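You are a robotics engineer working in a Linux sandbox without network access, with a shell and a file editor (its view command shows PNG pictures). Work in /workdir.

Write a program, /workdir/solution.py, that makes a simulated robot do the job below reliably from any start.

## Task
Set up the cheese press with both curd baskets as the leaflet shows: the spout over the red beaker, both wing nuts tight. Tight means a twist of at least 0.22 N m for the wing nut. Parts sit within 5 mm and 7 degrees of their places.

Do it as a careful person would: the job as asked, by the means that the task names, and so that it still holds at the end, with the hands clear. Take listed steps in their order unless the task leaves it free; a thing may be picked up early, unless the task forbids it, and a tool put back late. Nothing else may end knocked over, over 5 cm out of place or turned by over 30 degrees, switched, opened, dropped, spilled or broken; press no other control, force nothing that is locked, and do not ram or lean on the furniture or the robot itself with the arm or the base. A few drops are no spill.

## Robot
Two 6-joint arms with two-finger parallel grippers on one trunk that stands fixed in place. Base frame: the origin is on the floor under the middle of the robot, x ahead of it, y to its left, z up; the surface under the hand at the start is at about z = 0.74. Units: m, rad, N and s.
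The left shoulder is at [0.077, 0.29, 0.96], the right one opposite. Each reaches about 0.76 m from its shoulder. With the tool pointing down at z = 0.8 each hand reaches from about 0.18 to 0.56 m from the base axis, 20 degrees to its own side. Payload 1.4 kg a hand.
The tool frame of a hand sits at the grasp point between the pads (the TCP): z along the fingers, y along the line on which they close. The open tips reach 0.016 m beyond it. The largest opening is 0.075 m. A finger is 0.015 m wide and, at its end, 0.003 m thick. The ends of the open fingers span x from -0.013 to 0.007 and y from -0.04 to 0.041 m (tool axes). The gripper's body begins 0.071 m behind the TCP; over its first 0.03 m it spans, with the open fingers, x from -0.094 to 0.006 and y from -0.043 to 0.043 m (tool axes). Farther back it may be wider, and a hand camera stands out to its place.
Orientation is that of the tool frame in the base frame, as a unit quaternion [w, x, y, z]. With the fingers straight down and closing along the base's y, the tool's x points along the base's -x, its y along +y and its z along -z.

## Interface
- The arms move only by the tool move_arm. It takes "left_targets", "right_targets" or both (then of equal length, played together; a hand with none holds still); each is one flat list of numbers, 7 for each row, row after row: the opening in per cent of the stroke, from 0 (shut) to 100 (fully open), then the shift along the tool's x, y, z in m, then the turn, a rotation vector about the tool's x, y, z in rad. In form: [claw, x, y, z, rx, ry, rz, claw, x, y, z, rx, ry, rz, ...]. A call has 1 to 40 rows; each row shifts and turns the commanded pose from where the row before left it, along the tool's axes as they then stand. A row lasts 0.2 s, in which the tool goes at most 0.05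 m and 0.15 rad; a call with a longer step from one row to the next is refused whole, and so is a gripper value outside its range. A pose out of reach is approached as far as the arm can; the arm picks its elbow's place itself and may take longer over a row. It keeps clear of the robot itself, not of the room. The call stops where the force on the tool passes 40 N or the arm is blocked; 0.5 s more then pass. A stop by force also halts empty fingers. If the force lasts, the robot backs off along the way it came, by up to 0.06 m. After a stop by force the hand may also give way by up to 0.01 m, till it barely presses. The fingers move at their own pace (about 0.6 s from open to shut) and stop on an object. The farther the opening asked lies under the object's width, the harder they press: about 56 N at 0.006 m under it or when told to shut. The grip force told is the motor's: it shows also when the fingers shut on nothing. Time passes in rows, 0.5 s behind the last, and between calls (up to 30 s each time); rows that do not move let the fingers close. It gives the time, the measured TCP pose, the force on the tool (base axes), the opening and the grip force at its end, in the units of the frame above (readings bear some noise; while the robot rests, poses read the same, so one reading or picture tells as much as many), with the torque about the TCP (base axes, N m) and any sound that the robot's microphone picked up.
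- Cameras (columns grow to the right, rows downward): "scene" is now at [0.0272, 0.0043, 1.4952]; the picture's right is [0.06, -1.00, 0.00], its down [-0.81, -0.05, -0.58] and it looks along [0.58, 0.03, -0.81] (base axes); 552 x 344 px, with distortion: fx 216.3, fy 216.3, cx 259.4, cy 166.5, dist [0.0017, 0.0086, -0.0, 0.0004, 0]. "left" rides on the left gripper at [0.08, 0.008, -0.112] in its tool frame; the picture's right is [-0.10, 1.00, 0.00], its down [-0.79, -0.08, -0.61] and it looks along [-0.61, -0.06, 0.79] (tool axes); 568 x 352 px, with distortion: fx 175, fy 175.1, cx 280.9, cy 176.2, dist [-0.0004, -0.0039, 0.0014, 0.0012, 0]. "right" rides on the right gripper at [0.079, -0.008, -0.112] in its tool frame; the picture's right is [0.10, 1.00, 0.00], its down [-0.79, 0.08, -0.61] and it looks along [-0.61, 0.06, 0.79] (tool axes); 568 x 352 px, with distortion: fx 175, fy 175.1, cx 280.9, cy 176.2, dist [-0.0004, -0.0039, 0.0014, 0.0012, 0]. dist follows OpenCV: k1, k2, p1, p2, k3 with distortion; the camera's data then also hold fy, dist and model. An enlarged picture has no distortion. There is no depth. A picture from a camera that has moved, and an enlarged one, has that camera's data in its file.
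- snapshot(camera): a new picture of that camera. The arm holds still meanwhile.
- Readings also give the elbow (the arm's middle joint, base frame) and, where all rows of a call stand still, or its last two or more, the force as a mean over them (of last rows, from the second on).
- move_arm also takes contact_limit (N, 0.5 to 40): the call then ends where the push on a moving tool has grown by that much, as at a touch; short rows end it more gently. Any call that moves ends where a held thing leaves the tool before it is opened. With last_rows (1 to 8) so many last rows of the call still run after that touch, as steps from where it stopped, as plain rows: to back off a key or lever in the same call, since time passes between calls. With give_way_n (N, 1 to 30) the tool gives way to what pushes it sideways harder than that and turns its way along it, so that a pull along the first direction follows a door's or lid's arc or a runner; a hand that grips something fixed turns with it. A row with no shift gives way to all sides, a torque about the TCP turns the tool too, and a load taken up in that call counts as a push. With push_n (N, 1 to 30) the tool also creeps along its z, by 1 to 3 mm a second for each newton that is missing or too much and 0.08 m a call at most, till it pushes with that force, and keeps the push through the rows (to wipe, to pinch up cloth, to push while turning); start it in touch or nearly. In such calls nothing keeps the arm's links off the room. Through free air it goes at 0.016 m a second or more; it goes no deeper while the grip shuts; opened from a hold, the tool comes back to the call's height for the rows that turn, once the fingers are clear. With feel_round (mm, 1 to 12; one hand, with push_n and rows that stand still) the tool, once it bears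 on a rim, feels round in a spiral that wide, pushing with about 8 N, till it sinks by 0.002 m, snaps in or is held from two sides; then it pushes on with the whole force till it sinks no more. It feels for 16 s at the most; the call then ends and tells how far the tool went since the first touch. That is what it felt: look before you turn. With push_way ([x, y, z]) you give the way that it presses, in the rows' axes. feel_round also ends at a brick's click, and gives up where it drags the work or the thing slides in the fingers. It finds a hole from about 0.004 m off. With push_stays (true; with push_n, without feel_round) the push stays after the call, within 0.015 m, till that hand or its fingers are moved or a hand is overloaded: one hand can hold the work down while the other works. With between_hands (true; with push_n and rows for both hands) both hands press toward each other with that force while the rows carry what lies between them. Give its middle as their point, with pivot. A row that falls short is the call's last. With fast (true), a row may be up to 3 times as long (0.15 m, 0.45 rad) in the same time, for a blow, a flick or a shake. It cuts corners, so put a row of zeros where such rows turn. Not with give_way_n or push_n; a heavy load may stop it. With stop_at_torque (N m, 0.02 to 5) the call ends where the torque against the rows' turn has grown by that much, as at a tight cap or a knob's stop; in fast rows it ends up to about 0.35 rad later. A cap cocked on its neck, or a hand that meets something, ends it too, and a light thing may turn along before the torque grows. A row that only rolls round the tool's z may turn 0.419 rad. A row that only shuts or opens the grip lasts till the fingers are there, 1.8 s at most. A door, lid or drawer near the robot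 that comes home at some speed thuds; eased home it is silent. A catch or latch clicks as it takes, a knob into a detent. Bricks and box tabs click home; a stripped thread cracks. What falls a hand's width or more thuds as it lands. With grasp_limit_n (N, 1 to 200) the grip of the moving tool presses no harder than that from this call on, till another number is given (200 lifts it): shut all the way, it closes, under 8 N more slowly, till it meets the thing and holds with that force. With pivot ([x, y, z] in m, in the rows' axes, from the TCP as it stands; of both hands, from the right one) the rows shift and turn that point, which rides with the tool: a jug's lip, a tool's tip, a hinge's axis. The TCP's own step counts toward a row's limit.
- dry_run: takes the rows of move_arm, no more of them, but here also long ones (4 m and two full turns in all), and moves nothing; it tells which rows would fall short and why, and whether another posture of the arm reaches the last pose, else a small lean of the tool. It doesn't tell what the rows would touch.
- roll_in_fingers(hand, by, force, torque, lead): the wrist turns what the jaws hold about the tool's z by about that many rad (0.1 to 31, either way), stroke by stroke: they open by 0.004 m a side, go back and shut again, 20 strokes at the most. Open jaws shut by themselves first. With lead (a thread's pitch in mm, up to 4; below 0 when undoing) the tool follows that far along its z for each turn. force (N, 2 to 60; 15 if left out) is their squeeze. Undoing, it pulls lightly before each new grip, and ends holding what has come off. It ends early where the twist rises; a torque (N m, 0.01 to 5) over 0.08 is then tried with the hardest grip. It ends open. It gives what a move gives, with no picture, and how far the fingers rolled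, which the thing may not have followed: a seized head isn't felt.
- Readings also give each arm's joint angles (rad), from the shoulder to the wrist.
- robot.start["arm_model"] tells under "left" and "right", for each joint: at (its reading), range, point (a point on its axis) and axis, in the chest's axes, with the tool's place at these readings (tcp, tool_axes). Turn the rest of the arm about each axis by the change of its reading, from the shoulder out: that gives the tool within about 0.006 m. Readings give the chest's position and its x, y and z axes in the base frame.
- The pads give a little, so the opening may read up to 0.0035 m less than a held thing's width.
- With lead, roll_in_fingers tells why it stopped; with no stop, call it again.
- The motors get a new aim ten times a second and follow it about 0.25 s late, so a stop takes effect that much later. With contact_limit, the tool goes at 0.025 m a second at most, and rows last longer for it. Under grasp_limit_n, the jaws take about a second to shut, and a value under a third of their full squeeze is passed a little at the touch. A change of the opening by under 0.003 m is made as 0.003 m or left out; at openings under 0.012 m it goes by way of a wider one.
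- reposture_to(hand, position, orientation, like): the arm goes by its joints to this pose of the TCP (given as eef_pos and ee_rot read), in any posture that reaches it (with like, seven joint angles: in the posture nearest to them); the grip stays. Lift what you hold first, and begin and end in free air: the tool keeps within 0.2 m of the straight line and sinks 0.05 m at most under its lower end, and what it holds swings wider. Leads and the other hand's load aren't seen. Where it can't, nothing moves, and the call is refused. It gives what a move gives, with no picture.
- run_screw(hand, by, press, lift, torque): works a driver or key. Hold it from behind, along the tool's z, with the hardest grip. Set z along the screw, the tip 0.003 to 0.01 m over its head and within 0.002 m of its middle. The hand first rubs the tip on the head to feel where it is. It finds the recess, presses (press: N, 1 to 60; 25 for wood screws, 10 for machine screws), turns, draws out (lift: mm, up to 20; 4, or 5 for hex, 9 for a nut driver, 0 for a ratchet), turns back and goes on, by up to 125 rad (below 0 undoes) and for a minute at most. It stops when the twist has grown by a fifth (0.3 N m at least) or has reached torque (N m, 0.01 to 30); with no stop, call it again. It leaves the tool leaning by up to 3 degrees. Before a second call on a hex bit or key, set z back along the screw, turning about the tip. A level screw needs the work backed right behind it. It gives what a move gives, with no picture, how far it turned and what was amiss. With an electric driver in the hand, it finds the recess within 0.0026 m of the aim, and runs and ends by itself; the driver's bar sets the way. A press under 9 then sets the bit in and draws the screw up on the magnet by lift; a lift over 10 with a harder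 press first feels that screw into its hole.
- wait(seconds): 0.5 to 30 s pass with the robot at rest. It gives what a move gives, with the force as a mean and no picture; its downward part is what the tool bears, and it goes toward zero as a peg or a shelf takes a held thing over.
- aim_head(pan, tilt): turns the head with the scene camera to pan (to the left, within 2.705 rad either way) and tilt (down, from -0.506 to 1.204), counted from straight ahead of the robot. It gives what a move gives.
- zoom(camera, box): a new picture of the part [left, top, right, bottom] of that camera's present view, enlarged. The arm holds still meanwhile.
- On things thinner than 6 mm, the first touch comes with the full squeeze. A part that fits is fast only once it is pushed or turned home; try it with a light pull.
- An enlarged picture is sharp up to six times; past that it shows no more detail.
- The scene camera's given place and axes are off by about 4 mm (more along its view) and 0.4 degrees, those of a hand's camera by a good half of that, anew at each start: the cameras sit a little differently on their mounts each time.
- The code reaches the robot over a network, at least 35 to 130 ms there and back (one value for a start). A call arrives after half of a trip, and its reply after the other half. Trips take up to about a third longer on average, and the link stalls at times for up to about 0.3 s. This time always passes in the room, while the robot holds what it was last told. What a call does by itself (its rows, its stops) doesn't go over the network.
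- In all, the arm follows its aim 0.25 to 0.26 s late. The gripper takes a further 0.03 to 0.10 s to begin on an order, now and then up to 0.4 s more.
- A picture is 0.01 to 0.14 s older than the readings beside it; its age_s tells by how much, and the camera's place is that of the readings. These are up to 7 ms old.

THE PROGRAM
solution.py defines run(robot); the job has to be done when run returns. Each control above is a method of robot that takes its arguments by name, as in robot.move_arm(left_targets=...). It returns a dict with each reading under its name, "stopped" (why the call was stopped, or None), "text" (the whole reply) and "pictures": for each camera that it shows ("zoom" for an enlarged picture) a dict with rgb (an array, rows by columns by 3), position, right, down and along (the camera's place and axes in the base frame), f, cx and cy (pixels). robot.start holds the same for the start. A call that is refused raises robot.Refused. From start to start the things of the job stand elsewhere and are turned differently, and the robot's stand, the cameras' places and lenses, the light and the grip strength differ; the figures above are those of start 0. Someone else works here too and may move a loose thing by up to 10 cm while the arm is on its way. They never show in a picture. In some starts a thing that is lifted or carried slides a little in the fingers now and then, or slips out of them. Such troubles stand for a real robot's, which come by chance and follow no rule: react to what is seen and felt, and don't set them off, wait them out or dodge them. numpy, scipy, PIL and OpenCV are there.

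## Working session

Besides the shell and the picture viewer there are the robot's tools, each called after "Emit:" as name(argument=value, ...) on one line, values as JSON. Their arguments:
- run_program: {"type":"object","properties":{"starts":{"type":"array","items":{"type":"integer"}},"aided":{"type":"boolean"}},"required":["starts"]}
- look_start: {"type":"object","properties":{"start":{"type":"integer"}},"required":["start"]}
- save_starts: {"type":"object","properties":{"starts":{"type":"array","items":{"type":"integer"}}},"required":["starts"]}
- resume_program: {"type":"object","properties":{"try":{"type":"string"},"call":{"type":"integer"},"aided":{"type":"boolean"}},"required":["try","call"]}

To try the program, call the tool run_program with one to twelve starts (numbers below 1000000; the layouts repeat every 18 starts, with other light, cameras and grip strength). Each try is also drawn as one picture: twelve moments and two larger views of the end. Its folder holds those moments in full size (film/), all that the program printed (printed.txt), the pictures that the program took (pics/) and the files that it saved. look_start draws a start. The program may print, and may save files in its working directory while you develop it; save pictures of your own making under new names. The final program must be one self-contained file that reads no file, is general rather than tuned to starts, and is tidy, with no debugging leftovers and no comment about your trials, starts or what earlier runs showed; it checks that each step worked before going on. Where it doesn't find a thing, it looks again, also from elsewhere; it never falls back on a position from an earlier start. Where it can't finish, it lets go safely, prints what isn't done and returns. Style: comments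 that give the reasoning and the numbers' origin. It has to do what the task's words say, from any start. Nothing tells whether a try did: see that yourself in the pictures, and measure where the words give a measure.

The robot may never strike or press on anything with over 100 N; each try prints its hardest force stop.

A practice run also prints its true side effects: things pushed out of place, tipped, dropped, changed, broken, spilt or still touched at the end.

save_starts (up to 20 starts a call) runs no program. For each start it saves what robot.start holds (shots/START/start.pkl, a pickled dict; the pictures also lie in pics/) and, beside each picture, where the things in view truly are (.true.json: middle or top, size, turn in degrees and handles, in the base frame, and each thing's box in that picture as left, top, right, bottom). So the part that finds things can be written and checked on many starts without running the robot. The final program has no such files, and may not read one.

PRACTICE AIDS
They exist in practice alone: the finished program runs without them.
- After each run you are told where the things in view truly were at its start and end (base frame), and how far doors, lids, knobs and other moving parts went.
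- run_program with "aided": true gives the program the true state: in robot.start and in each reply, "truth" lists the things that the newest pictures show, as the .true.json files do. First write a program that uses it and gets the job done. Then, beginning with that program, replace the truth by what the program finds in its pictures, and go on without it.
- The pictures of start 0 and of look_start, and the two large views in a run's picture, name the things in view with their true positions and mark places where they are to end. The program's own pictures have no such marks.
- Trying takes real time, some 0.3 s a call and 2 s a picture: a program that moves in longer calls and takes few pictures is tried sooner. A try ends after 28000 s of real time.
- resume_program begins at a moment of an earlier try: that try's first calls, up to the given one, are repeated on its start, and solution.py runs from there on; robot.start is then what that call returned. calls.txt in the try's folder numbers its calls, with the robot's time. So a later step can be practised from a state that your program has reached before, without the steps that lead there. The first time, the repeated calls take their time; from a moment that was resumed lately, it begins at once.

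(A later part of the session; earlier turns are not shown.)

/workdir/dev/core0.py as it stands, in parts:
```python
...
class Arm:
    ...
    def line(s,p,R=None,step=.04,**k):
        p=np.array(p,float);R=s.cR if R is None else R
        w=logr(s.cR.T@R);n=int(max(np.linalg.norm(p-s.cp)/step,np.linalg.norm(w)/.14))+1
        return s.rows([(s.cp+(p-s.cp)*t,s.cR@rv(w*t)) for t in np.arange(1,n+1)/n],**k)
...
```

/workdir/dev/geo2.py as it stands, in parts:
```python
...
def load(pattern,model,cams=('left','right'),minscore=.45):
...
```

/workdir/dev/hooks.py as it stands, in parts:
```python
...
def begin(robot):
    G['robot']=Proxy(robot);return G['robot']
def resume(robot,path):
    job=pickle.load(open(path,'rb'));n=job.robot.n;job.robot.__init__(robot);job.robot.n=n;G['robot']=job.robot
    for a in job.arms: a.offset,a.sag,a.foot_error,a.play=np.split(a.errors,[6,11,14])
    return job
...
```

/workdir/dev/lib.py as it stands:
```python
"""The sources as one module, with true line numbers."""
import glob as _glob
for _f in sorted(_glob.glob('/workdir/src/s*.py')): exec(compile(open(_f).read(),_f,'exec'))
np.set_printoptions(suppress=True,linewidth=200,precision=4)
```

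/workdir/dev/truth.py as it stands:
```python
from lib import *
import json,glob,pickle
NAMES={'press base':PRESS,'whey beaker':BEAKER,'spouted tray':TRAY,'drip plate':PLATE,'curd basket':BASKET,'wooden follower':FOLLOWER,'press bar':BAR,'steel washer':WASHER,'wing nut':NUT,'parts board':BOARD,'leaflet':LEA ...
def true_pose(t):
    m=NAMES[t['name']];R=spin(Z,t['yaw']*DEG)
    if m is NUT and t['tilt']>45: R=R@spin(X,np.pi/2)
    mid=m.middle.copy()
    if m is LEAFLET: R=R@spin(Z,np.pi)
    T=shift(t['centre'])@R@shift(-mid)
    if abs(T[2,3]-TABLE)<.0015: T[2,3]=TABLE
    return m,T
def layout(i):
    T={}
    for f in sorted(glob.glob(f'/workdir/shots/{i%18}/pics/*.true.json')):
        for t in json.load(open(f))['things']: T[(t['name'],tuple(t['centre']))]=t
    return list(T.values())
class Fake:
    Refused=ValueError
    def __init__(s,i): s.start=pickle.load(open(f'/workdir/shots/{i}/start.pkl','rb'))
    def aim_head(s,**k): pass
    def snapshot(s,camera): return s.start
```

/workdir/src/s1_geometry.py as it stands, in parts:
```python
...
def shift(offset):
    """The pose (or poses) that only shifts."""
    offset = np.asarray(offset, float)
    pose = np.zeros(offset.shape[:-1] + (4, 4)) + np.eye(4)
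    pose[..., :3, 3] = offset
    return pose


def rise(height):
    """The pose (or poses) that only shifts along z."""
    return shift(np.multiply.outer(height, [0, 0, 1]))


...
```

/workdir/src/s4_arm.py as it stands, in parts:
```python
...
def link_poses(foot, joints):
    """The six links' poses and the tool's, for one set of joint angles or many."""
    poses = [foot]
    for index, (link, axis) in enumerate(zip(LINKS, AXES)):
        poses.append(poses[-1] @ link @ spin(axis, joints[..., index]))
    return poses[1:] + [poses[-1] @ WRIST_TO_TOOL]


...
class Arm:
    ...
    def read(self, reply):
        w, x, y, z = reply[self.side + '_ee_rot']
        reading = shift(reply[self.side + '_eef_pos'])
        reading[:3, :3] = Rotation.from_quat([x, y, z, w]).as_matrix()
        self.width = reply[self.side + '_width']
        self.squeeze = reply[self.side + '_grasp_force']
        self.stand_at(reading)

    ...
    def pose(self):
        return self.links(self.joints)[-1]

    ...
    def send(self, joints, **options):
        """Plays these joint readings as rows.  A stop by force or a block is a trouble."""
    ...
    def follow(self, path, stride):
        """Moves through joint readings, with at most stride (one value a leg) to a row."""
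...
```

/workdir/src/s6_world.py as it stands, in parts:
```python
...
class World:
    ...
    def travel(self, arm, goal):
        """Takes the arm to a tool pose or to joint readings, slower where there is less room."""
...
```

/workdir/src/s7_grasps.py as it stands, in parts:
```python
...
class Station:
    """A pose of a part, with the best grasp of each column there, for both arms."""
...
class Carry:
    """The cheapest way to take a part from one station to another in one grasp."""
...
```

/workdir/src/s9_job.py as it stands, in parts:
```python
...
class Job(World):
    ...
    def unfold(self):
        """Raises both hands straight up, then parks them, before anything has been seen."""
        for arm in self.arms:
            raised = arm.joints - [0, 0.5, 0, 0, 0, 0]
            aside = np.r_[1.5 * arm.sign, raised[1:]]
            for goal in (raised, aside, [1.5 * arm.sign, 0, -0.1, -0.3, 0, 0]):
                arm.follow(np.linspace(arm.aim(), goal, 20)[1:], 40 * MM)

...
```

```bash
cd /workdir; grep -E "truth|PART|above|CHECK" runs/013_start1/log.txt | cut -c1-170; awk '/PART basket/{c++} c==1' runs/013_start1/log.txt | grep -v "  fit" | sed -n 14,44p | cut -c16-170
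```

```text
[  36    86s    0] PART beaker left 0.6252851802574247
[  50   106s   12] lower left above -0.9 miss [ 1.3 -2.1  0.9] F [-1.1, 1.3, 0.9]
[  54   110s   16]   truth beaker est-true [-0.9 -0.3  0.5] true [0.282, 0.016, 0.792] tilt 1 est 0.9 yaw -162.0
[  70   133s   39] lower left above 3.7 miss [-0.1  0.8 -3.7] F [1.7, 0.3, 3.6]
[  75   137s   43] above 0.7
[  76   137s   44]   truth beaker est-true [-0.5  1.  -2.8] true [0.446, 0.119, 0.779] tilt 0 est 0.7 yaw 36.0
[  76   137s   44] CHECKPOINT part1 call 76
[  76   137s   44] PART tray right 0.9473644433497141
[  89   155s   53] lower right above 0.4 miss [ 1.3  0.2 -0.4] F [-0.7, -0.1, 1.4]
[  93   158s   57]   truth tray est-true [-0.   1.3 -1.6] true [0.293, -0.148, 0.785] tilt 1 est 1.7 yaw -158.0
[ 107   171s   71] lower right above 3.0 miss [-0.5 -0.6 -3. ] F [-0.7, -0.1, 1.7]
[ 112   174s   75] above -0.0
[ 113   174s   76]   truth tray est-true [-0.9  0.4 -2.8] true [0.452, 0.048, 0.807] tilt 0 est 0.6 yaw -173.0
[ 113   174s   76] CHECKPOINT part2 call 113
[ 113   174s   76] PART basket left 0.5646952075278497
[ 126   194s   86] lower left above -1.1 miss [ 0.6 -0.4  1.1] F [-0.1, -0.1, 0.3]
[ 130   197s   90]   truth basket est-true [-0.8  0.6  0.5] true [0.287, 0.238, 0.802] tilt 0 est 0.6 yaw 116.0
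[ 161   226s  123] lower left above 3.5 miss [ 2.2 -0.8 -3.5] F [1.2, 0.2, 0.6]
[ 166   230s  128] above 0.5
[ 167   230s  128]   truth basket est-true [ 0.5 -0.2 -3.2] true [0.451, 0.039, 0.828] tilt 0 est 0.6 yaw -116.0
[ 167   230s  128] CHECKPOINT part3 call 167
[ 167   230s  128] PART follower left 0.6383243408096887
[ 179   242s  136] lower left above 0.1 miss [ 1.4 -0.  -0.1] F [-2.0, -1.7, 1.2]
[ 183   246s  141]   truth follower est-true [ 0.5  2.  -0.8] true [0.276, 0.417, 0.796] tilt 1 est 1.9 yaw -92.0
[ 208   269s  169] lower left above -0.3 miss [ 0.3 -0.4  0.3] F [-4.1, 3.1, -1.5]
[ 213   273s  174] above -3.3
[ 214   273s  175]   truth follower est-true [ 0.6  1.1 -2.1] true [0.45, 0.038, 0.846] tilt 0 est 0.7 yaw 158.0
[ 214   273s  175] CHECKPOINT part4 call 214
[ 214   273s  175] PART drip plate right 0.692045512391007
[ 226   292s  186] lower right above -0.7 miss [0.3 0.6 0.7] F [-1.5, 0.0, 0.6]
[ 230   295s  190]   truth drip plate est-true [0.5 0.3 0.7] true [0.518, -0.149, 0.783] tilt 2 est 2.3 yaw -108.0
[ 257   317s  215] lower right above 1.8 miss [ 0.1 -1.  -1.8] F [-5.7, -5.2, -1.4]
[ 262   321s  219] above -1.2
[ 263   321s  220]   truth drip plate est-true [ 1.2 -0.7 -2. ] true [0.45, 0.04, 0.867] tilt 0 est 0.5 yaw -126.0
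[ 263   321s  220] CHECKPOINT part5 call 263
[ 263   321s  220] PART basket left 0.5183985894867054
[ 277   341s  229] lower left above -1.0 miss [1.2 0.8 1. ] F [-6.3, 0.0, 0.4]
[ 281   344s  233]   truth basket est-true [1.2 0.4 0.7] true [0.48, 0.25, 0.796] tilt 2 est 1.7 yaw 10.0
[ 313   371s  257] lower left above 3.6 miss [ 0.7 -1.1 -3.6] F [2.6, -1.7, 0.9]
[ 318   375s  261] above 0.6
[ 319   375s  262]   truth basket est-true [ 1.2 -1.1 -2.8] true [0.449, 0.041, 0.892] tilt 0 est 0.6 yaw -11.0
[ 319   375s  262] CHECKPOINT part6 call 319
[ 319   375s  262] PART follower left 0.7408455492789041
[ 332   388s  268] lower left above -1.1 miss [0.9 0.  1.1] F [3.4, 1.0, -0.3]
[ 336   391s  272]   truth follower est-true [ 3.  -1.  -1.7] true [0.552, 0.427, 0.788] tilt 1 est 1.6 yaw -32.0
[ 356   409s  291] lower left above 0.1 miss [ 0.6  0.3 -0.1] F [1.8, -0.5, -0.8]
[ 361   413s  295] above -2.9
[ 362   413s  296]   truth follower est-true [-0.5  0.1 -0.2] true [0.447, 0.041, 0.91] tilt 0 est 0.9 yaw -82.0
[ 362   413s  296] CHECKPOINT part7 call 362
87] grip left 0.0 -> 4.4 57.5N
90]   truth basket est-true [-0.8  0.6  0.5] true [0.287, 0.238, 0.802] tilt 0 est 0.6 yaw 116.0
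95] travel left to [0.405 0.056 0.885] q [-0.53  0.56 -0.11 -0.49  0.01  1.81]
97] steer       miss [ 2.9 -3.   9.9] rot [ 0.84  0.41 -0.06] lead [ -3.4  -4.   10.4 -27.4  -4.4   5. ]
98] steer       miss [ 3.2 -2.5  9.7] rot [ 0.83  0.42 -0.06] lead [ -3.5  -5.   14.3 -30.   -7.9   5.8]
98] steer       miss [ 5.3 -2.5 11.6] rot [1.07 0.03 0.05] lead [ -2.5  -6.   18.3 -30.  -11.4   5.6]
99] steer       miss [ 5.3 -2.6 11.9] rot [1.07 0.03 0.05] lead [ -2.4  -4.2  17.7 -30.   -9.7   4.9]
00] steer       miss [ 5.1 -2.  11.6] rot [1.11 0.2  0.04] lead [ -2.4  -2.6  17.2 -30.   -8.    4.5]
01] steer       miss [ 4.4 -2.7 11.4] rot [1.01 0.12 0.04] lead [ -0.7  -3.   20.3 -30.   -8.2   2.3]
01] settle left miss [ 4.4 -2.7 11.4] 1.02
04] steer       miss [ 3.6 -2.9  7.2] rot [0.54 0.13 0.17] lead [  1.1   3.5  11.7 -30.   -9.4   0.3]
05] steer       miss [ 2.1 -1.8  9.3] rot [ 0.71  0.07 -0.24] lead [  0.5   8.6   4.9 -30.  -10.   -1.2]
06] steer       miss [ 2.6 -0.2  9.3] rot [ 0.55  0.12 -0.4 ] lead [ -0.9   6.3  10.1 -30.   -9.5   3.2]
07] steer       miss [ 3.1 -0.2  9.4] rot [0.76 0.   0.02] lead [  0.8   4.5  14.3 -30.   -9.9   6.4]
07] steer       miss [ 2.9 -2.1  9.5] rot [0.86 0.05 0.18] lead [  2.5   2.1  19.7 -30.   -8.5   4.6]
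08] steer       miss [ 2.8 -1.4 11.1] rot [ 0.66 -0.08  0.02] lead [  1.6   0.6  23.8 -30.   -7.4   3.4]
08] settle left miss [ 2.8 -1.4 11.1] 0.67
12] steer       miss [ 2.3 -1.4  9.4] rot [ 0.43 -0.04  0.05] lead [  1.2   2.1  22.3 -30.   -6.1   3.2]
13] steer       miss [ 2.6 -1.6  9.7] rot [0.56 0.19 0.13] lead [  0.5   3.8  20.3 -30.   -4.9   3.3]
14] steer       miss [ 2.6 -1.1  9.7] rot [ 0.47  0.13 -0.03] lead [  1.3   4.6  20.6 -30.   -6.1   1. ]
15] steer       miss [ 1.6 -2.3  9.2] rot [0.46 0.12 0.29] lead [  2.1   5.7  20.  -30.   -6.7   0.5]
16] steer       miss [ 2.2 -1.3 10.4] rot [ 0.37  0.05 -0.12] lead [  0.9   6.8  19.5 -30.   -7.2  -1.8]
17] steer       miss [ 2.5 -1.3 10.6] rot [ 0.53  0.01 -0.18] lead [  0.8   8.6  17.4 -30.   -7.2  -0.3]
17] settle left miss [ 2.5 -1.3 10.6] 0.56
18] steer       miss [ 2.  -1.8  9.4] rot [ 0.47  0.11 -0.03] lead [  0.3   9.   17.8 -30.   -6.3   2.5]
20] steer       miss [ 1.7 -2.1  9.2] rot [ 0.4   0.2  -0.03] lead [ -0.4   9.8  17.6 -30.   -6.7   3.5]
21] steer       miss [ 1.9 -2.3 10.1] rot [ 0.58 -0.1   0.14] lead [ -1.1  10.9  17.2 -30.   -8.4   4.6]
22] steer       miss [ 2.8 -0.8  7.9] rot [ 0.52  0.01 -0.02] lead [ -3.9  11.2  17.7 -30.   -6.1   5.8]
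23] steer       miss [ 2.2 -0.8  5.5] rot [ 0.42 -0.05  0.05] lead [ -3.1  11.9  17.7 -30.   -5.2   5.3]
23] lower left above 3.5 miss [ 2.2 -0.8 -3.5] F [1.2, 0.2, 0.6]
25] grip left 18.0 -> 18.3 0.1N
```

```bash
cd /workdir; cat > solution.py <<'E'
import sys;sys.path.insert(0,'/workdir/dev')
from hooks import *
def run(robot):
    robot=begin(robot);job=Job(robot);job.unfold()
    rng=np.random.default_rng(1);D=[]
    for arm in job.arms:
        for base in ([1.3*arm.sign,.5,-.4,-.6,.1,.5],):
            base=np.array(base);arm.follow(np.linspace(arm.aim(),base,20)[1:],30*MM)
            q=base.copy();d=np.zeros(6)
            for k in range(90):
                flip=rng.random(6)<.25
                d=np.where(flip|(d==0),rng.choice([-1,1],6)*rng.choice([.001,.002,.004,.008],6),d)
                q=q+d*(rng.random(6)<.8)*(k%15!=14)
                arm.send([q]*(1 if k<60 else 3));D.append((arm.sign,q.copy(),arm.joints.copy(),robot.last[arm.side+'_force'],robot.last[arm.side+'_moment'],robot.clock))
    pickle.dump(D,open('D.pkl','wb'))
E
```

```text
(no output)
```

Emit:
run_program(starts=[1,2], aided=true)

```text
start 1: the program ran to its end; ended at 190 s after 190 calls; force stops 0; side effects: none; picture: runs/014_start1/film.png
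truly, at the start (base frame, m): press base middle [0.451, 0.06, 0.851], turned -175.0 degrees; whey beaker middle [0.286, 0.012, 0.756], turned -163.0 degrees; spouted tray middle [0.298, -0.145, 0.749], turned -156.0 degrees; drip plate middle [0.519, -0.15, 0.752], turned -104.0 degrees; curd basket middle [0.287, 0.241, 0.766], turned 110.0 degrees; wooden follower middle [0.28, 0.418, 0.756], turned -92.0 degrees; curd basket middle [0.487, 0.249, 0.766], turned 9.0 degrees; wooden follower middle [0.559, 0.427, 0.756], turned -32.0 degrees; press bar middle [0.548, -0.377, 0.749], turned -176.0 degrees; steel washer middle [0.36, -0.291, 0.757], turned -93.0 degrees; steel washer middle [0.407, -0.293, 0.757], turned -93.0 degrees; wing nut middle [0.492, -0.257, 0.748], turned -90.0 degrees; wing nut middle [0.312, -0.288, 0.759], turned -93.0 degrees; parts board middle [0.335, -0.289, 0.748], turned -93.0 degrees
truly, at the end (base frame, m): press base middle [0.451, 0.06, 0.851], turned -175.0 degrees; whey beaker middle [0.286, 0.012, 0.756], turned -163.0 degrees; spouted tray middle [0.298, -0.145, 0.749], turned -156.0 degrees; drip plate middle [0.519, -0.15, 0.752], turned -104.0 degrees; curd basket middle [0.287, 0.241, 0.766], turned 110.0 degrees; wooden follower middle [0.28, 0.418, 0.756], turned -92.0 degrees; curd basket middle [0.487, 0.249, 0.766], turned 9.0 degrees; wooden follower middle [0.559, 0.427, 0.756], turned -32.0 degrees; press bar middle [0.548, -0.377, 0.749], turned -176.0 degrees; steel washer middle [0.36, -0.291, 0.757], turned -93.0 degrees; steel washer middle [0.407, -0.293, 0.757], turned -93.0 degrees; wing nut middle [0.492, -0.257, 0.748], turned -90.0 degrees; wing nut middle [0.312, -0.288, 0.759], turned -93.0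 degrees

start 2: the program ran to its end; ended at 183 s after 190 calls; force stops 0; side effects: none; picture: runs/014_start2/film.png
truly, at the start (base frame, m): press base middle [0.368, 0.137, 0.851], turned 178.0 degrees; whey beaker middle [0.335, 0.47, 0.756], turned 92.0 degrees; spouted tray middle [0.239, -0.052, 0.749], turned -98.0 degrees; drip plate middle [0.421, -0.04, 0.752], turned -86.0 degrees; curd basket middle [0.361, 0.315, 0.766], turned 88.0 degrees; wooden follower middle [0.247, 0.615, 0.756], turned -179.0 degrees; curd basket middle [0.464, 0.475, 0.766], turned -121.0 degrees; wooden follower middle [0.514, 0.318, 0.756], turned -112.0 degrees; press bar middle [0.424, -0.355, 0.749], turned 6.0 degrees; steel washer middle [0.373, -0.194, 0.757], turned -92.0 degrees; steel washer middle [0.42, -0.196, 0.757], turned -92.0 degrees; wing nut middle [0.187, 0.05, 0.748], turned 147.0 degrees; wing nut middle [0.591, -0.121, 0.748], turned -75.0 degrees; parts board middle [0.348, -0.193, 0.748], turned -92.0 degrees
truly, at the end (base frame, m): press base middle [0.368, 0.137, 0.851], turned 178.0 degrees; whey beaker middle [0.335, 0.47, 0.756], turned 92.0 degrees; spouted tray middle [0.239, -0.052, 0.749], turned -98.0 degrees; drip plate middle [0.421, -0.04, 0.752], turned -86.0 degrees; curd basket middle [0.361, 0.315, 0.766], turned 88.0 degrees; wooden follower middle [0.247, 0.615, 0.756], turned -179.0 degrees; curd basket middle [0.464, 0.475, 0.766], turned -121.0 degrees; wooden follower middle [0.514, 0.318, 0.756], turned -112.0 degrees; press bar middle [0.424, -0.355, 0.749], turned 6.0 degrees; steel washer middle [0.373, -0.194, 0.757], turned -92.0 degrees; steel washer middle [0.42, -0.196, 0.757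], turned -92.0 degrees; wing nut middle [0.187, 0.05, 0.748], turned 147.0 degrees; wing nut middle [0.591, -0.121, 0.748], turned -75.0 degrees
```

```bash
cd /workdir; rm -f view/*; python3 - <<'E'
import pickle,numpy as np,cv2
ims=[]
for s,sg in((1,1),(2,-1)):
    D=[d for d in pickle.load(open(f'runs/014_start{s}/D.pkl','rb')) if d[0]==sg]
    C=np.array([d[1] for d in D]);Q=np.array([d[2] for d in D]);col=[]
    for j in range(6):
        im=np.full((170,900,3),255,np.uint8);lo=min(C[:,j].min(),Q[:,j].min());k=160/(max(C[:,j].max(),Q[:,j].max())-lo)
        for A,c in((C,(0,0,255)),(Q,(0,0,0))):
            P=np.stack([np.arange(90)*10+3,165-(A[:,j]-lo)*k],1).astype(int);cv2.polylines(im,[P],False,c,1,cv2.LINE_AA)
            for p in P: cv2.circle(im,tuple(p),2,c,-1)
        cv2.line(im,(890,160),(890,int(160-.01*k)),(255,0,0),3);im[-1]=0;col.append(im)
    ims.append(np.vstack(col))
cv2.imwrite('view/b1.png',np.hstack(ims))
E
```

```text
(no output)
```

View /workdir/view/b1.png

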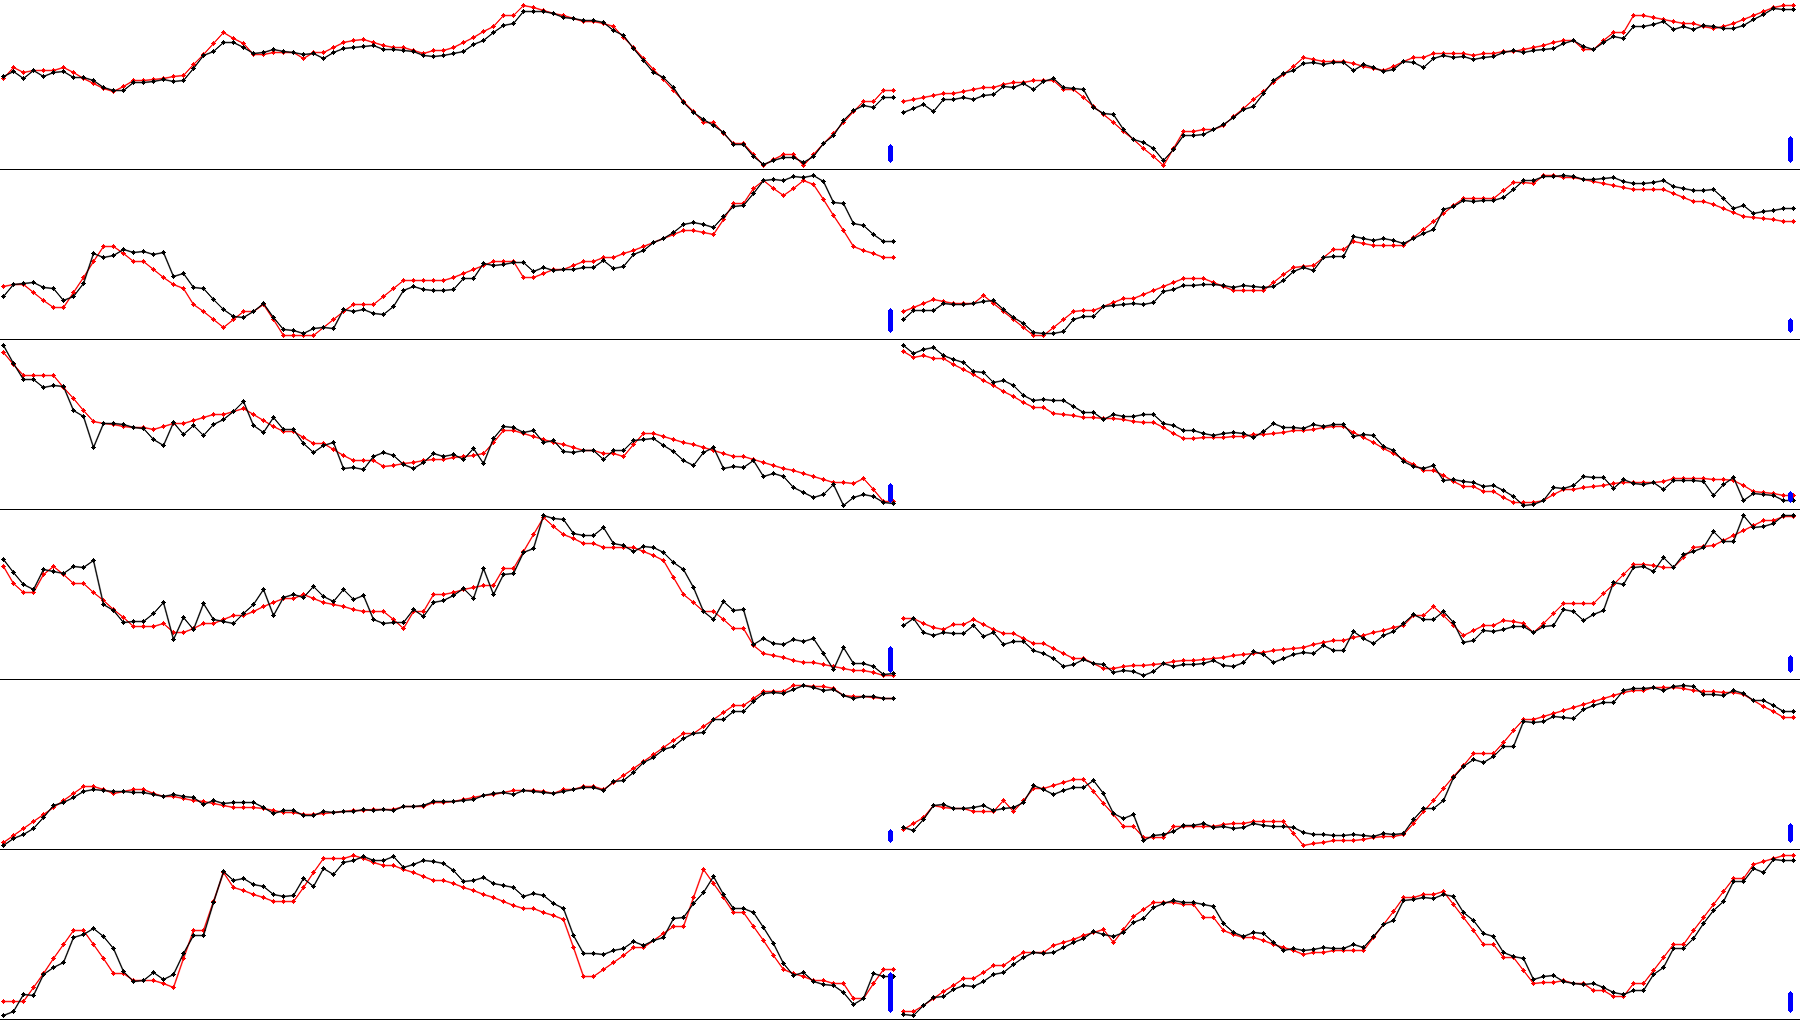

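```bash
cd /workdir; cat > solution.py <<'E'
import sys;sys.path.insert(0,'/workdir/dev')
from hooks import *
def run(robot):
    job=resume(robot,'/workdir/runs/011_start1/cal.pkl');robot=job.robot
    arm=job.arms[0];b=job.all(BEAKER)[0]
    way=Carry(Station(job,b,b.pose(),[arm]),Station(job,b,b.pose(),[arm]))
    job.travel(arm,rise(.05)@b.pose()@way.tool)
    q=arm.aim();D=[];box=None
    for k in range(36):
        if k<10: arm.send([q])
        elif k<14: arm.read(robot.wait(seconds=.5))
        elif k<20: arm.read(robot.move_arm(right_targets=[100,0,0,0,0,0,0]))
        elif k<26: arm.send([q]*6)
        else: q=q+[0.0005,0,0,0,0,0];arm.send([q])
        r=robot.last
        p=robot.zoom(camera='left',box=[213,100,355,188])['pictures']['zoom']
        D.append((k,{x:r[x] for x in r if x.startswith('left')},p,arm.command))
    pickle.dump(D,open('D.pkl','wb'))
E
```

```text
(no output)
```

Emit:
resume_program(try="011_start1", call=36, aided=true)

```text
start 1: the program ran to its end; ended at 137 s after 74 calls; force stops 0; side effects: none; picture: runs/015_start1/film.png
truly, at the start (base frame, m): press base middle [0.451, 0.06, 0.851], turned -175.0 degrees; whey beaker middle [0.286, 0.012, 0.756], turned -163.0 degrees; spouted tray middle [0.298, -0.145, 0.749], turned -156.0 degrees; drip plate middle [0.519, -0.15, 0.752], turned -104.0 degrees; curd basket middle [0.287, 0.241, 0.766], turned 110.0 degrees; wooden follower middle [0.28, 0.418, 0.756], turned -92.0 degrees; curd basket middle [0.487, 0.249, 0.766], turned 9.0 degrees; wooden follower middle [0.559, 0.427, 0.756], turned -32.0 degrees; press bar middle [0.548, -0.377, 0.749], turned -176.0 degrees; steel washer middle [0.36, -0.291, 0.757], turned -93.0 degrees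; steel washer middle [0.407, -0.293, 0.757], turned -93.0 degrees; wing nut middle [0.492, -0.257, 0.748], turned -90.0 degrees; wing nut middle [0.312, -0.288, 0.759], turned -93.0 degrees; parts board middle [0.335, -0.289, 0.748], turned -93.0 degrees
truly, at the end (base frame, m): press base middle [0.451, 0.06, 0.851], turned -175.0 degrees; whey beaker middle [0.286, 0.012, 0.756], turned -163.0 degrees; spouted tray middle [0.298, -0.145, 0.749], turned -156.0 degrees; drip plate middle [0.519, -0.15, 0.752], turned -104.0 degrees; curd basket middle [0.287, 0.241, 0.766], turned 110.0 degrees; curd basket middle [0.487, 0.249, 0.766], turned 9.0 degrees; wooden follower middle [0.559, 0.427, 0.756], turned -32.0 degrees; press bar middle [0.548, -0.377, 0.749], turned -176.0 degrees; steel washer middle [0.36, -0.291, 0.757], turned -93.0 degrees; steel washer middle [0.407, -0.293, 0.757], turned -93.0 degrees; wing nut middle [0.492, -0.257, 0.748], turned -90.0 degrees; wing nut middle [0.312, -0.288, 0.759], turned -93.0 degrees; parts board middle [0.335, -0.289, 0.748], turned -93.0 degrees
```

```bash
cd /workdir; python3 - <<'E'
import pickle,numpy as np,cv2
np.set_printoptions(suppress=True,linewidth=200)
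D=pickle.load(open('runs/015_start1/D.pkl','rb'))
g=lambda p:cv2.cvtColor(p['rgb'],cv2.COLOR_RGB2GRAY).astype(np.float32)[:200]
g0=g(D[0][2]);w=cv2.createHanningWindow(g0.shape[::-1],cv2.CV_32F)
for k,r,p,c in D:
    s=cv2.phaseCorrelate(g0.copy(),g(p).copy(),w)[0]
    print(k,((np.array(r['left_eef_pos'])-c[:3,3])*1e3).round(1),((np.array(p['position'])-D[0][2]['position'])*1e3).round(1),((np.array(r['left_joint angles'])-D[0][1]['left_joint angles'])*1e3).round().astype(int),(np.array(s)/p['f']*200).round(1))
E
```

```text
0 [ 1.2  2.  -1.7] [0. 0. 0.] [0 0 0 0 0 0 0] [0. 0.]
1 [ 1.2  2.  -1.7] [0.  0.1 0.1] [0 0 0 0 0 0 0] [ 0. -0.]
2 [ 1.1  2.1 -1.7] [0.  0.1 0.1] [0 0 0 0 0 0 0] [ 0.1 -0.1]
3 [ 1.1  2.1 -1.7] [0.  0.1 0.1] [0 0 0 0 0 0 0] [ 0.1 -0.1]
4 [ 1.1  2.1 -1.7] [0.  0.1 0.1] [0 0 0 0 0 0 0] [ 0.1 -0.1]
5 [ 1.1  2.1 -1.7] [-0.1  0.1  0.1] [0 0 0 0 0 0 0] [ 0.1 -0.1]
6 [ 1.1  2.1 -1.7] [-0.1  0.1  0.1] [0 0 0 0 0 0 0] [ 0.2 -0.1]
7 [ 1.   2.1 -1.7] [-0.1  0.1  0.1] [0 0 0 0 0 0 0] [ 0.2 -0.1]
8 [ 1.   2.1 -1.7] [-0.1  0.1  0.1] [0 0 0 0 0 0 0] [ 0.2 -0.1]
9 [ 1.   2.1 -1.7] [-0.1  0.1  0.1] [ 0 -2  0  0  0  0  0] [ 0.2 -0.2]
10 [ 1.   2.1 -1.7] [-0.1  0.1  0.1] [ 0 -2  0  0  0  0  0] [ 0.3 -0.2]
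11 [ 1.   2.2 -1.7] [-0.2  0.1  0.1] [ 0 -2  0  0  0  0  0] [ 0.3 -0.2]
12 [ 0.9  2.2 -1.7] [-0.2  0.2  0.1] [ 0 -2  0  0  0  0  0] [ 0.3 -0.2]
13 [ 0.9  2.2 -1.7] [-0.2  0.2  0.1] [ 0 -2  0  0  0  0  0] [ 0.4 -0.2]
14 [ 0.9  2.2 -1.7] [-0.2  0.2  0.1] [ 0 -2  0  0  0  0  0] [ 0.4 -0.3]
15 [ 0.9  2.2 -1.7] [-0.2  0.2  0.1] [ 0 -2  0  0  0  0  0] [ 0.4 -0.3]
16 [ 0.9  2.2 -1.7] [-0.2  0.2  0.1] [ 0 -2  0  0  0  0  0] [ 0.4 -0.3]
17 [ 0.9  2.2 -1.7] [-0.2  0.2  0.1] [ 0 -2  0  0  0  0  0] [ 0.4 -0.3]
18 [ 0.8  2.2 -1.7] [-0.2  0.2  0.1] [ 0 -2  0  0  0  0  0] [ 0.5 -0.3]
19 [ 0.8  2.2 -1.6] [-0.2  0.2  0.1] [ 0 -2  0  0  0  0  0] [ 0.5 -0.3]
20 [ 0.8  2.2 -1.6] [-0.3  0.2  0.1] [ 0 -2  0  1  0  0 -1] [ 0.5 -0.4]
21 [ 0.8  2.2 -1.6] [-0.3  0.2  0.1] [ 0 -2  0  1  0  0 -1] [ 0.5 -0.4]
22 [ 0.7  2.3 -1.6] [-0.3  0.2  0.2] [ 0 -2  0  1  0  0 -1] [ 0.6 -0.4]
23 [ 0.7  2.3 -1.6] [-0.3  0.2  0.2] [ 0 -2  0  1  0  0 -1] [ 0.6 -0.5]
24 [ 0.7  2.3 -1.6] [-0.3  0.2  0.2] [ 2 -2  0  1  0  0 -1] [ 0.6 -0.5]
25 [ 0.7  2.3 -1.6] [-0.4  0.3  0.2] [ 2 -2  0  1  0  0 -1] [ 0.6 -0.5]
26 [ 0.7  1.9 -1.7] [-0.2  0.1  0. ] [ 0 -2  0  1 -1  0 -1] [ 0.2 -0.7]
27 [ 0.6  1.8 -1.7] [-0.2  0.1  0. ] [ 0 -2  0  1 -1  0 -1] [ 0.2 -0.7]
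28 [ 0.6  1.8 -1.4] [0.1 0.2 0.3] [ 0 -3  0  1 -1  0 -3] [ 0.1 -0.8]
29 [ 0.5  1.7 -1.4] [0.  0.2 0.3] [ 0 -3  0  1 -1  0 -1] [ 0.1 -0.8]
30 [ 0.6  1.9 -1.4] [0.8 0.6 0.4] [-2 -3  0  1 -1  0 -7] [-0.1 -0.8]
31 [ 0.1  1.5 -1.5] [0.6 0.4 0.4] [ 0 -2  0  1 -1  0 -5] [-0.1 -0.8]
32 [ 0.4  1.5 -1.4] [1.  0.5 0.4] [-2 -3  0  1 -1  0 -7] [-0.3 -0.9]
33 [ 0.3  1.4 -1.4] [1.  0.5 0.4] [-2 -3  0  1 -1  0 -7] [-0.3 -0.9]
34 [ 0.1  1.3 -1.3] [1.  0.5 0.5] [-2 -3  0  1 -1  0 -7] [-0.4 -1. ]
35 [ 0.4  1.4 -1.3] [1.7 0.5 0.6] [-3 -3  0  1 -1  0 -8] [-0.5 -0.9]
```

```bash
cd /workdir/dev; python3 - <<'E'
from truth import *
for s,sg in((1,1),(2,-1)):
    D=[d for d in pickle.load(open(f'../runs/014_start{s}/D.pkl','rb')) if d[0]==sg]
    C=np.array([d[1] for d in D]);Q=np.array([d[2] for d in D]);E=(Q-C)*1e3;dC=np.diff(C,axis=0)*1e3
    foot=shift([.06,.3*sg,.96]);Tc=link_poses(foot,C)[-1];Tq=link_poses(foot,Q)[-1]
    print('std cart',(Tq-Tc)[:,:3,3].std(0)*1e3,'diff',np.diff((Tq-Tc)[:,:3,3],axis=0).std(0)*1e3,'rot',gap(Tc,Tq)[:,3:].std(0)*1e3,np.diff(gap(Tc,Tq)[:,3:],axis=0).std(0)*1e3)
    if s==1:
      for k in range(10,32): print(k,dC[k-1].round().astype(int),E[k].round().astype(int),((Tq-Tc)[k,:3,3]*1e3).round(1),((Tc[k]-Tc[k-1])[:3,3]*1e3).round(1))
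    for j in range(6):
        A=np.column_stack([E[:-1,j],np.ones(89),dC,np.sign(dC[:,j])]);x=np.linalg.lstsq(A,E[1:,j],rcond=None)[0]
        print(j,x.round(2),E[:,j].std().round(1),(E[1:,j]-A@x).std().round(1))
E
```

```text
std cart [1.1605 0.8267 2.037 ] diff [0.9816 0.8018 1.5085] rot [3.1353 3.9468 3.7319] [2.7789 3.8257 3.0012]
10 [-4  8 -1 -4 -4 -4] [ 1 -6  0 -2  0  6] [-0.   0.2  3. ] [ 2.8  0.7 -3.1]
11 [-2  0 -1 -4 -4 -4] [ 1 -5  1 -1  2  7] [-0.5  0.1  2.1] [1.7 0.6 0.7]
12 [ 4 -4 -1 -4  2  0] [-3  2  1 -2  0  0] [ 1.6  0.  -1.2] [-2.   1.5  2.7]
13 [ 4 -4 -1 -4  2 -2] [-1  5  0  2 -4  0] [ 1.1 -0.5 -2.6] [-2.1  1.4  2.7]
14 [0 0 0 0 0 0] [-1  5  0  2 -4  0] [ 1.2 -0.5 -2.6] [0. 0. 0.]
15 [ 1 -4 -1  0 -4  0] [-1  8 -8  6 -1  2] [ 1.1  0.2 -1.6] [ 0.2 -0.1  2.2]
16 [ 1 -4  2  1 -4 -1] [ -1  13 -13  10   0   1] [ 0.8  0.6 -2.5] [-0.1 -0.8  1.1]
17 [ 1 -4  2 -4  0 -1] [-3  4  1 -3  2  3] [ 1.5  0.6 -2. ] [-0.4  0.4  1.6]
18 [ 1 -2  0  0 -2  8] [-3  8 -8  7  3  1] [ 1.3 -0.1 -1.9] [0.1 0.  1. ]
19 [ 8 -8  2  2 -2  8] [-3  9 -4  0  4 -1] [ 1.1  1.  -2.9] [-3.5 -0.2  3. ]
20 [ 8 -4  2  2 -2  0] [ -1  12 -13   9  -3  -2] [ 1.   0.6 -2.3] [-3.8 -0.1  1. ]
21 [ 8 -4  2  0 -2  8] [-6 11 -7  2  4  0] [ 2.6  0.8 -2.7] [-3.3  0.4  1.3]
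22 [ 8 -4  0  2 -2  8] [-7  9 -4 -1  3  0] [ 3.3  0.6 -3. ] [-3.4  0.3  1.7]
23 [-4  4  2  2 -2 -4] [-3  2  0 -4  5  2] [ 1.1  0.7 -0.5] [ 2.  -1.1 -2.8]
24 [-4  4  2  0  0 -1] [-3 -3  5  1  5  3] [ 0.3 -1.2 -0.3] [ 1.9 -0.6 -2.6]
25 [-8  0 -4  2  0 -1] [ 1  0 -7  3  5  3] [-0.9  0.9  2.2] [ 3.9 -0.7  1.2]
26 [ 0  4 -4  2 -2 -1] [ 2  0 -9  8  2  3] [-1.  0.  2.] [ 0.4  0.4 -0.7]
27 [ 1 -8 -4  2 -2 -1] [ 3  1  6 -6 -3  2] [-0.8  0.7 -2. ] [-0.3 -0.2  5. ]
28 [ 0 -8 -4  2 -2  0] [1 3 2 1 2 1] [-0.8 -0.  -2.2] [ 0.2 -0.4  5. ]
29 [0 0 0 0 0 0] [1 2 2 2 2 2] [-0.7 -0.3 -1.8] [0. 0. 0.]
30 [-4  0 -4  2 -2  4] [ 3  1 -4 -2 -1  2] [-0.9  1.4  1.2] [ 2.5 -0.3  1.2]
31 [ 4  0 -4 -2  0  4] [ 0  3 -6  6 -1 -4] [ 0.2 -0.2 -0.2] [-1.5  1.6  1.7]
0 [ 0.43 -1.01 -0.27 -0.19 -0.13 -0.01 -0.13 -0.11 -0.24] 2.5 1.5
1 [ 0.57  0.76  0.09 -0.29 -0.03 -0.08  0.06  0.03 -1.27] 5.4 2.7
2 [ 0.33 -2.11  0.03 -0.01  0.05  0.14  0.11 -0.14  0.53] 5.7 5.2
3 [ 0.14  1.83  0.05  0.18 -0.23 -0.15 -0.11  0.04 -1.01] 4.6 4.1
4 [ 0.29 -0.04 -0.02  0.06  0.17  0.1  -0.26  0.06 -0.31] 2.8 2.1
5 [ 0.48  0.95 -0.11  0.07  0.04  0.12 -0.1  -0.28 -0.16] 2.7 1.6
std cart [1.0578 1.0389 2.0966] diff [0.8277 0.6912 1.61  ] rot [3.9451 4.3993 4.0729] [3.5827 4.0676 2.9631]
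0 [ 0.45 -0.38 -0.11  0.01  0.02 -0.01 -0.05 -0.06 -0.55] 2.0 1.5
1 [ 0.6   0.24  0.03  0.   -0.07  0.   -0.08 -0.03 -2.65] 6.3 3.4
2 [ 0.49  1.86 -0.19  0.13 -0.24 -0.15  0.07 -0.05  1.22] 7.8 6.5
3 [ 0.17 -3.49  0.02 -0.08 -0.19 -0.11 -0.15  0.07  0.32] 4.7 4.5
4 [ 0.39  0.21 -0.03 -0.02 -0.02 -0.01 -0.29  0.02 -0.46] 3.7 2.9
5 [ 0.4   0.42 -0.12 -0.01  0.08  0.01  0.08 -0.29 -0.65] 3.4 1.9
```

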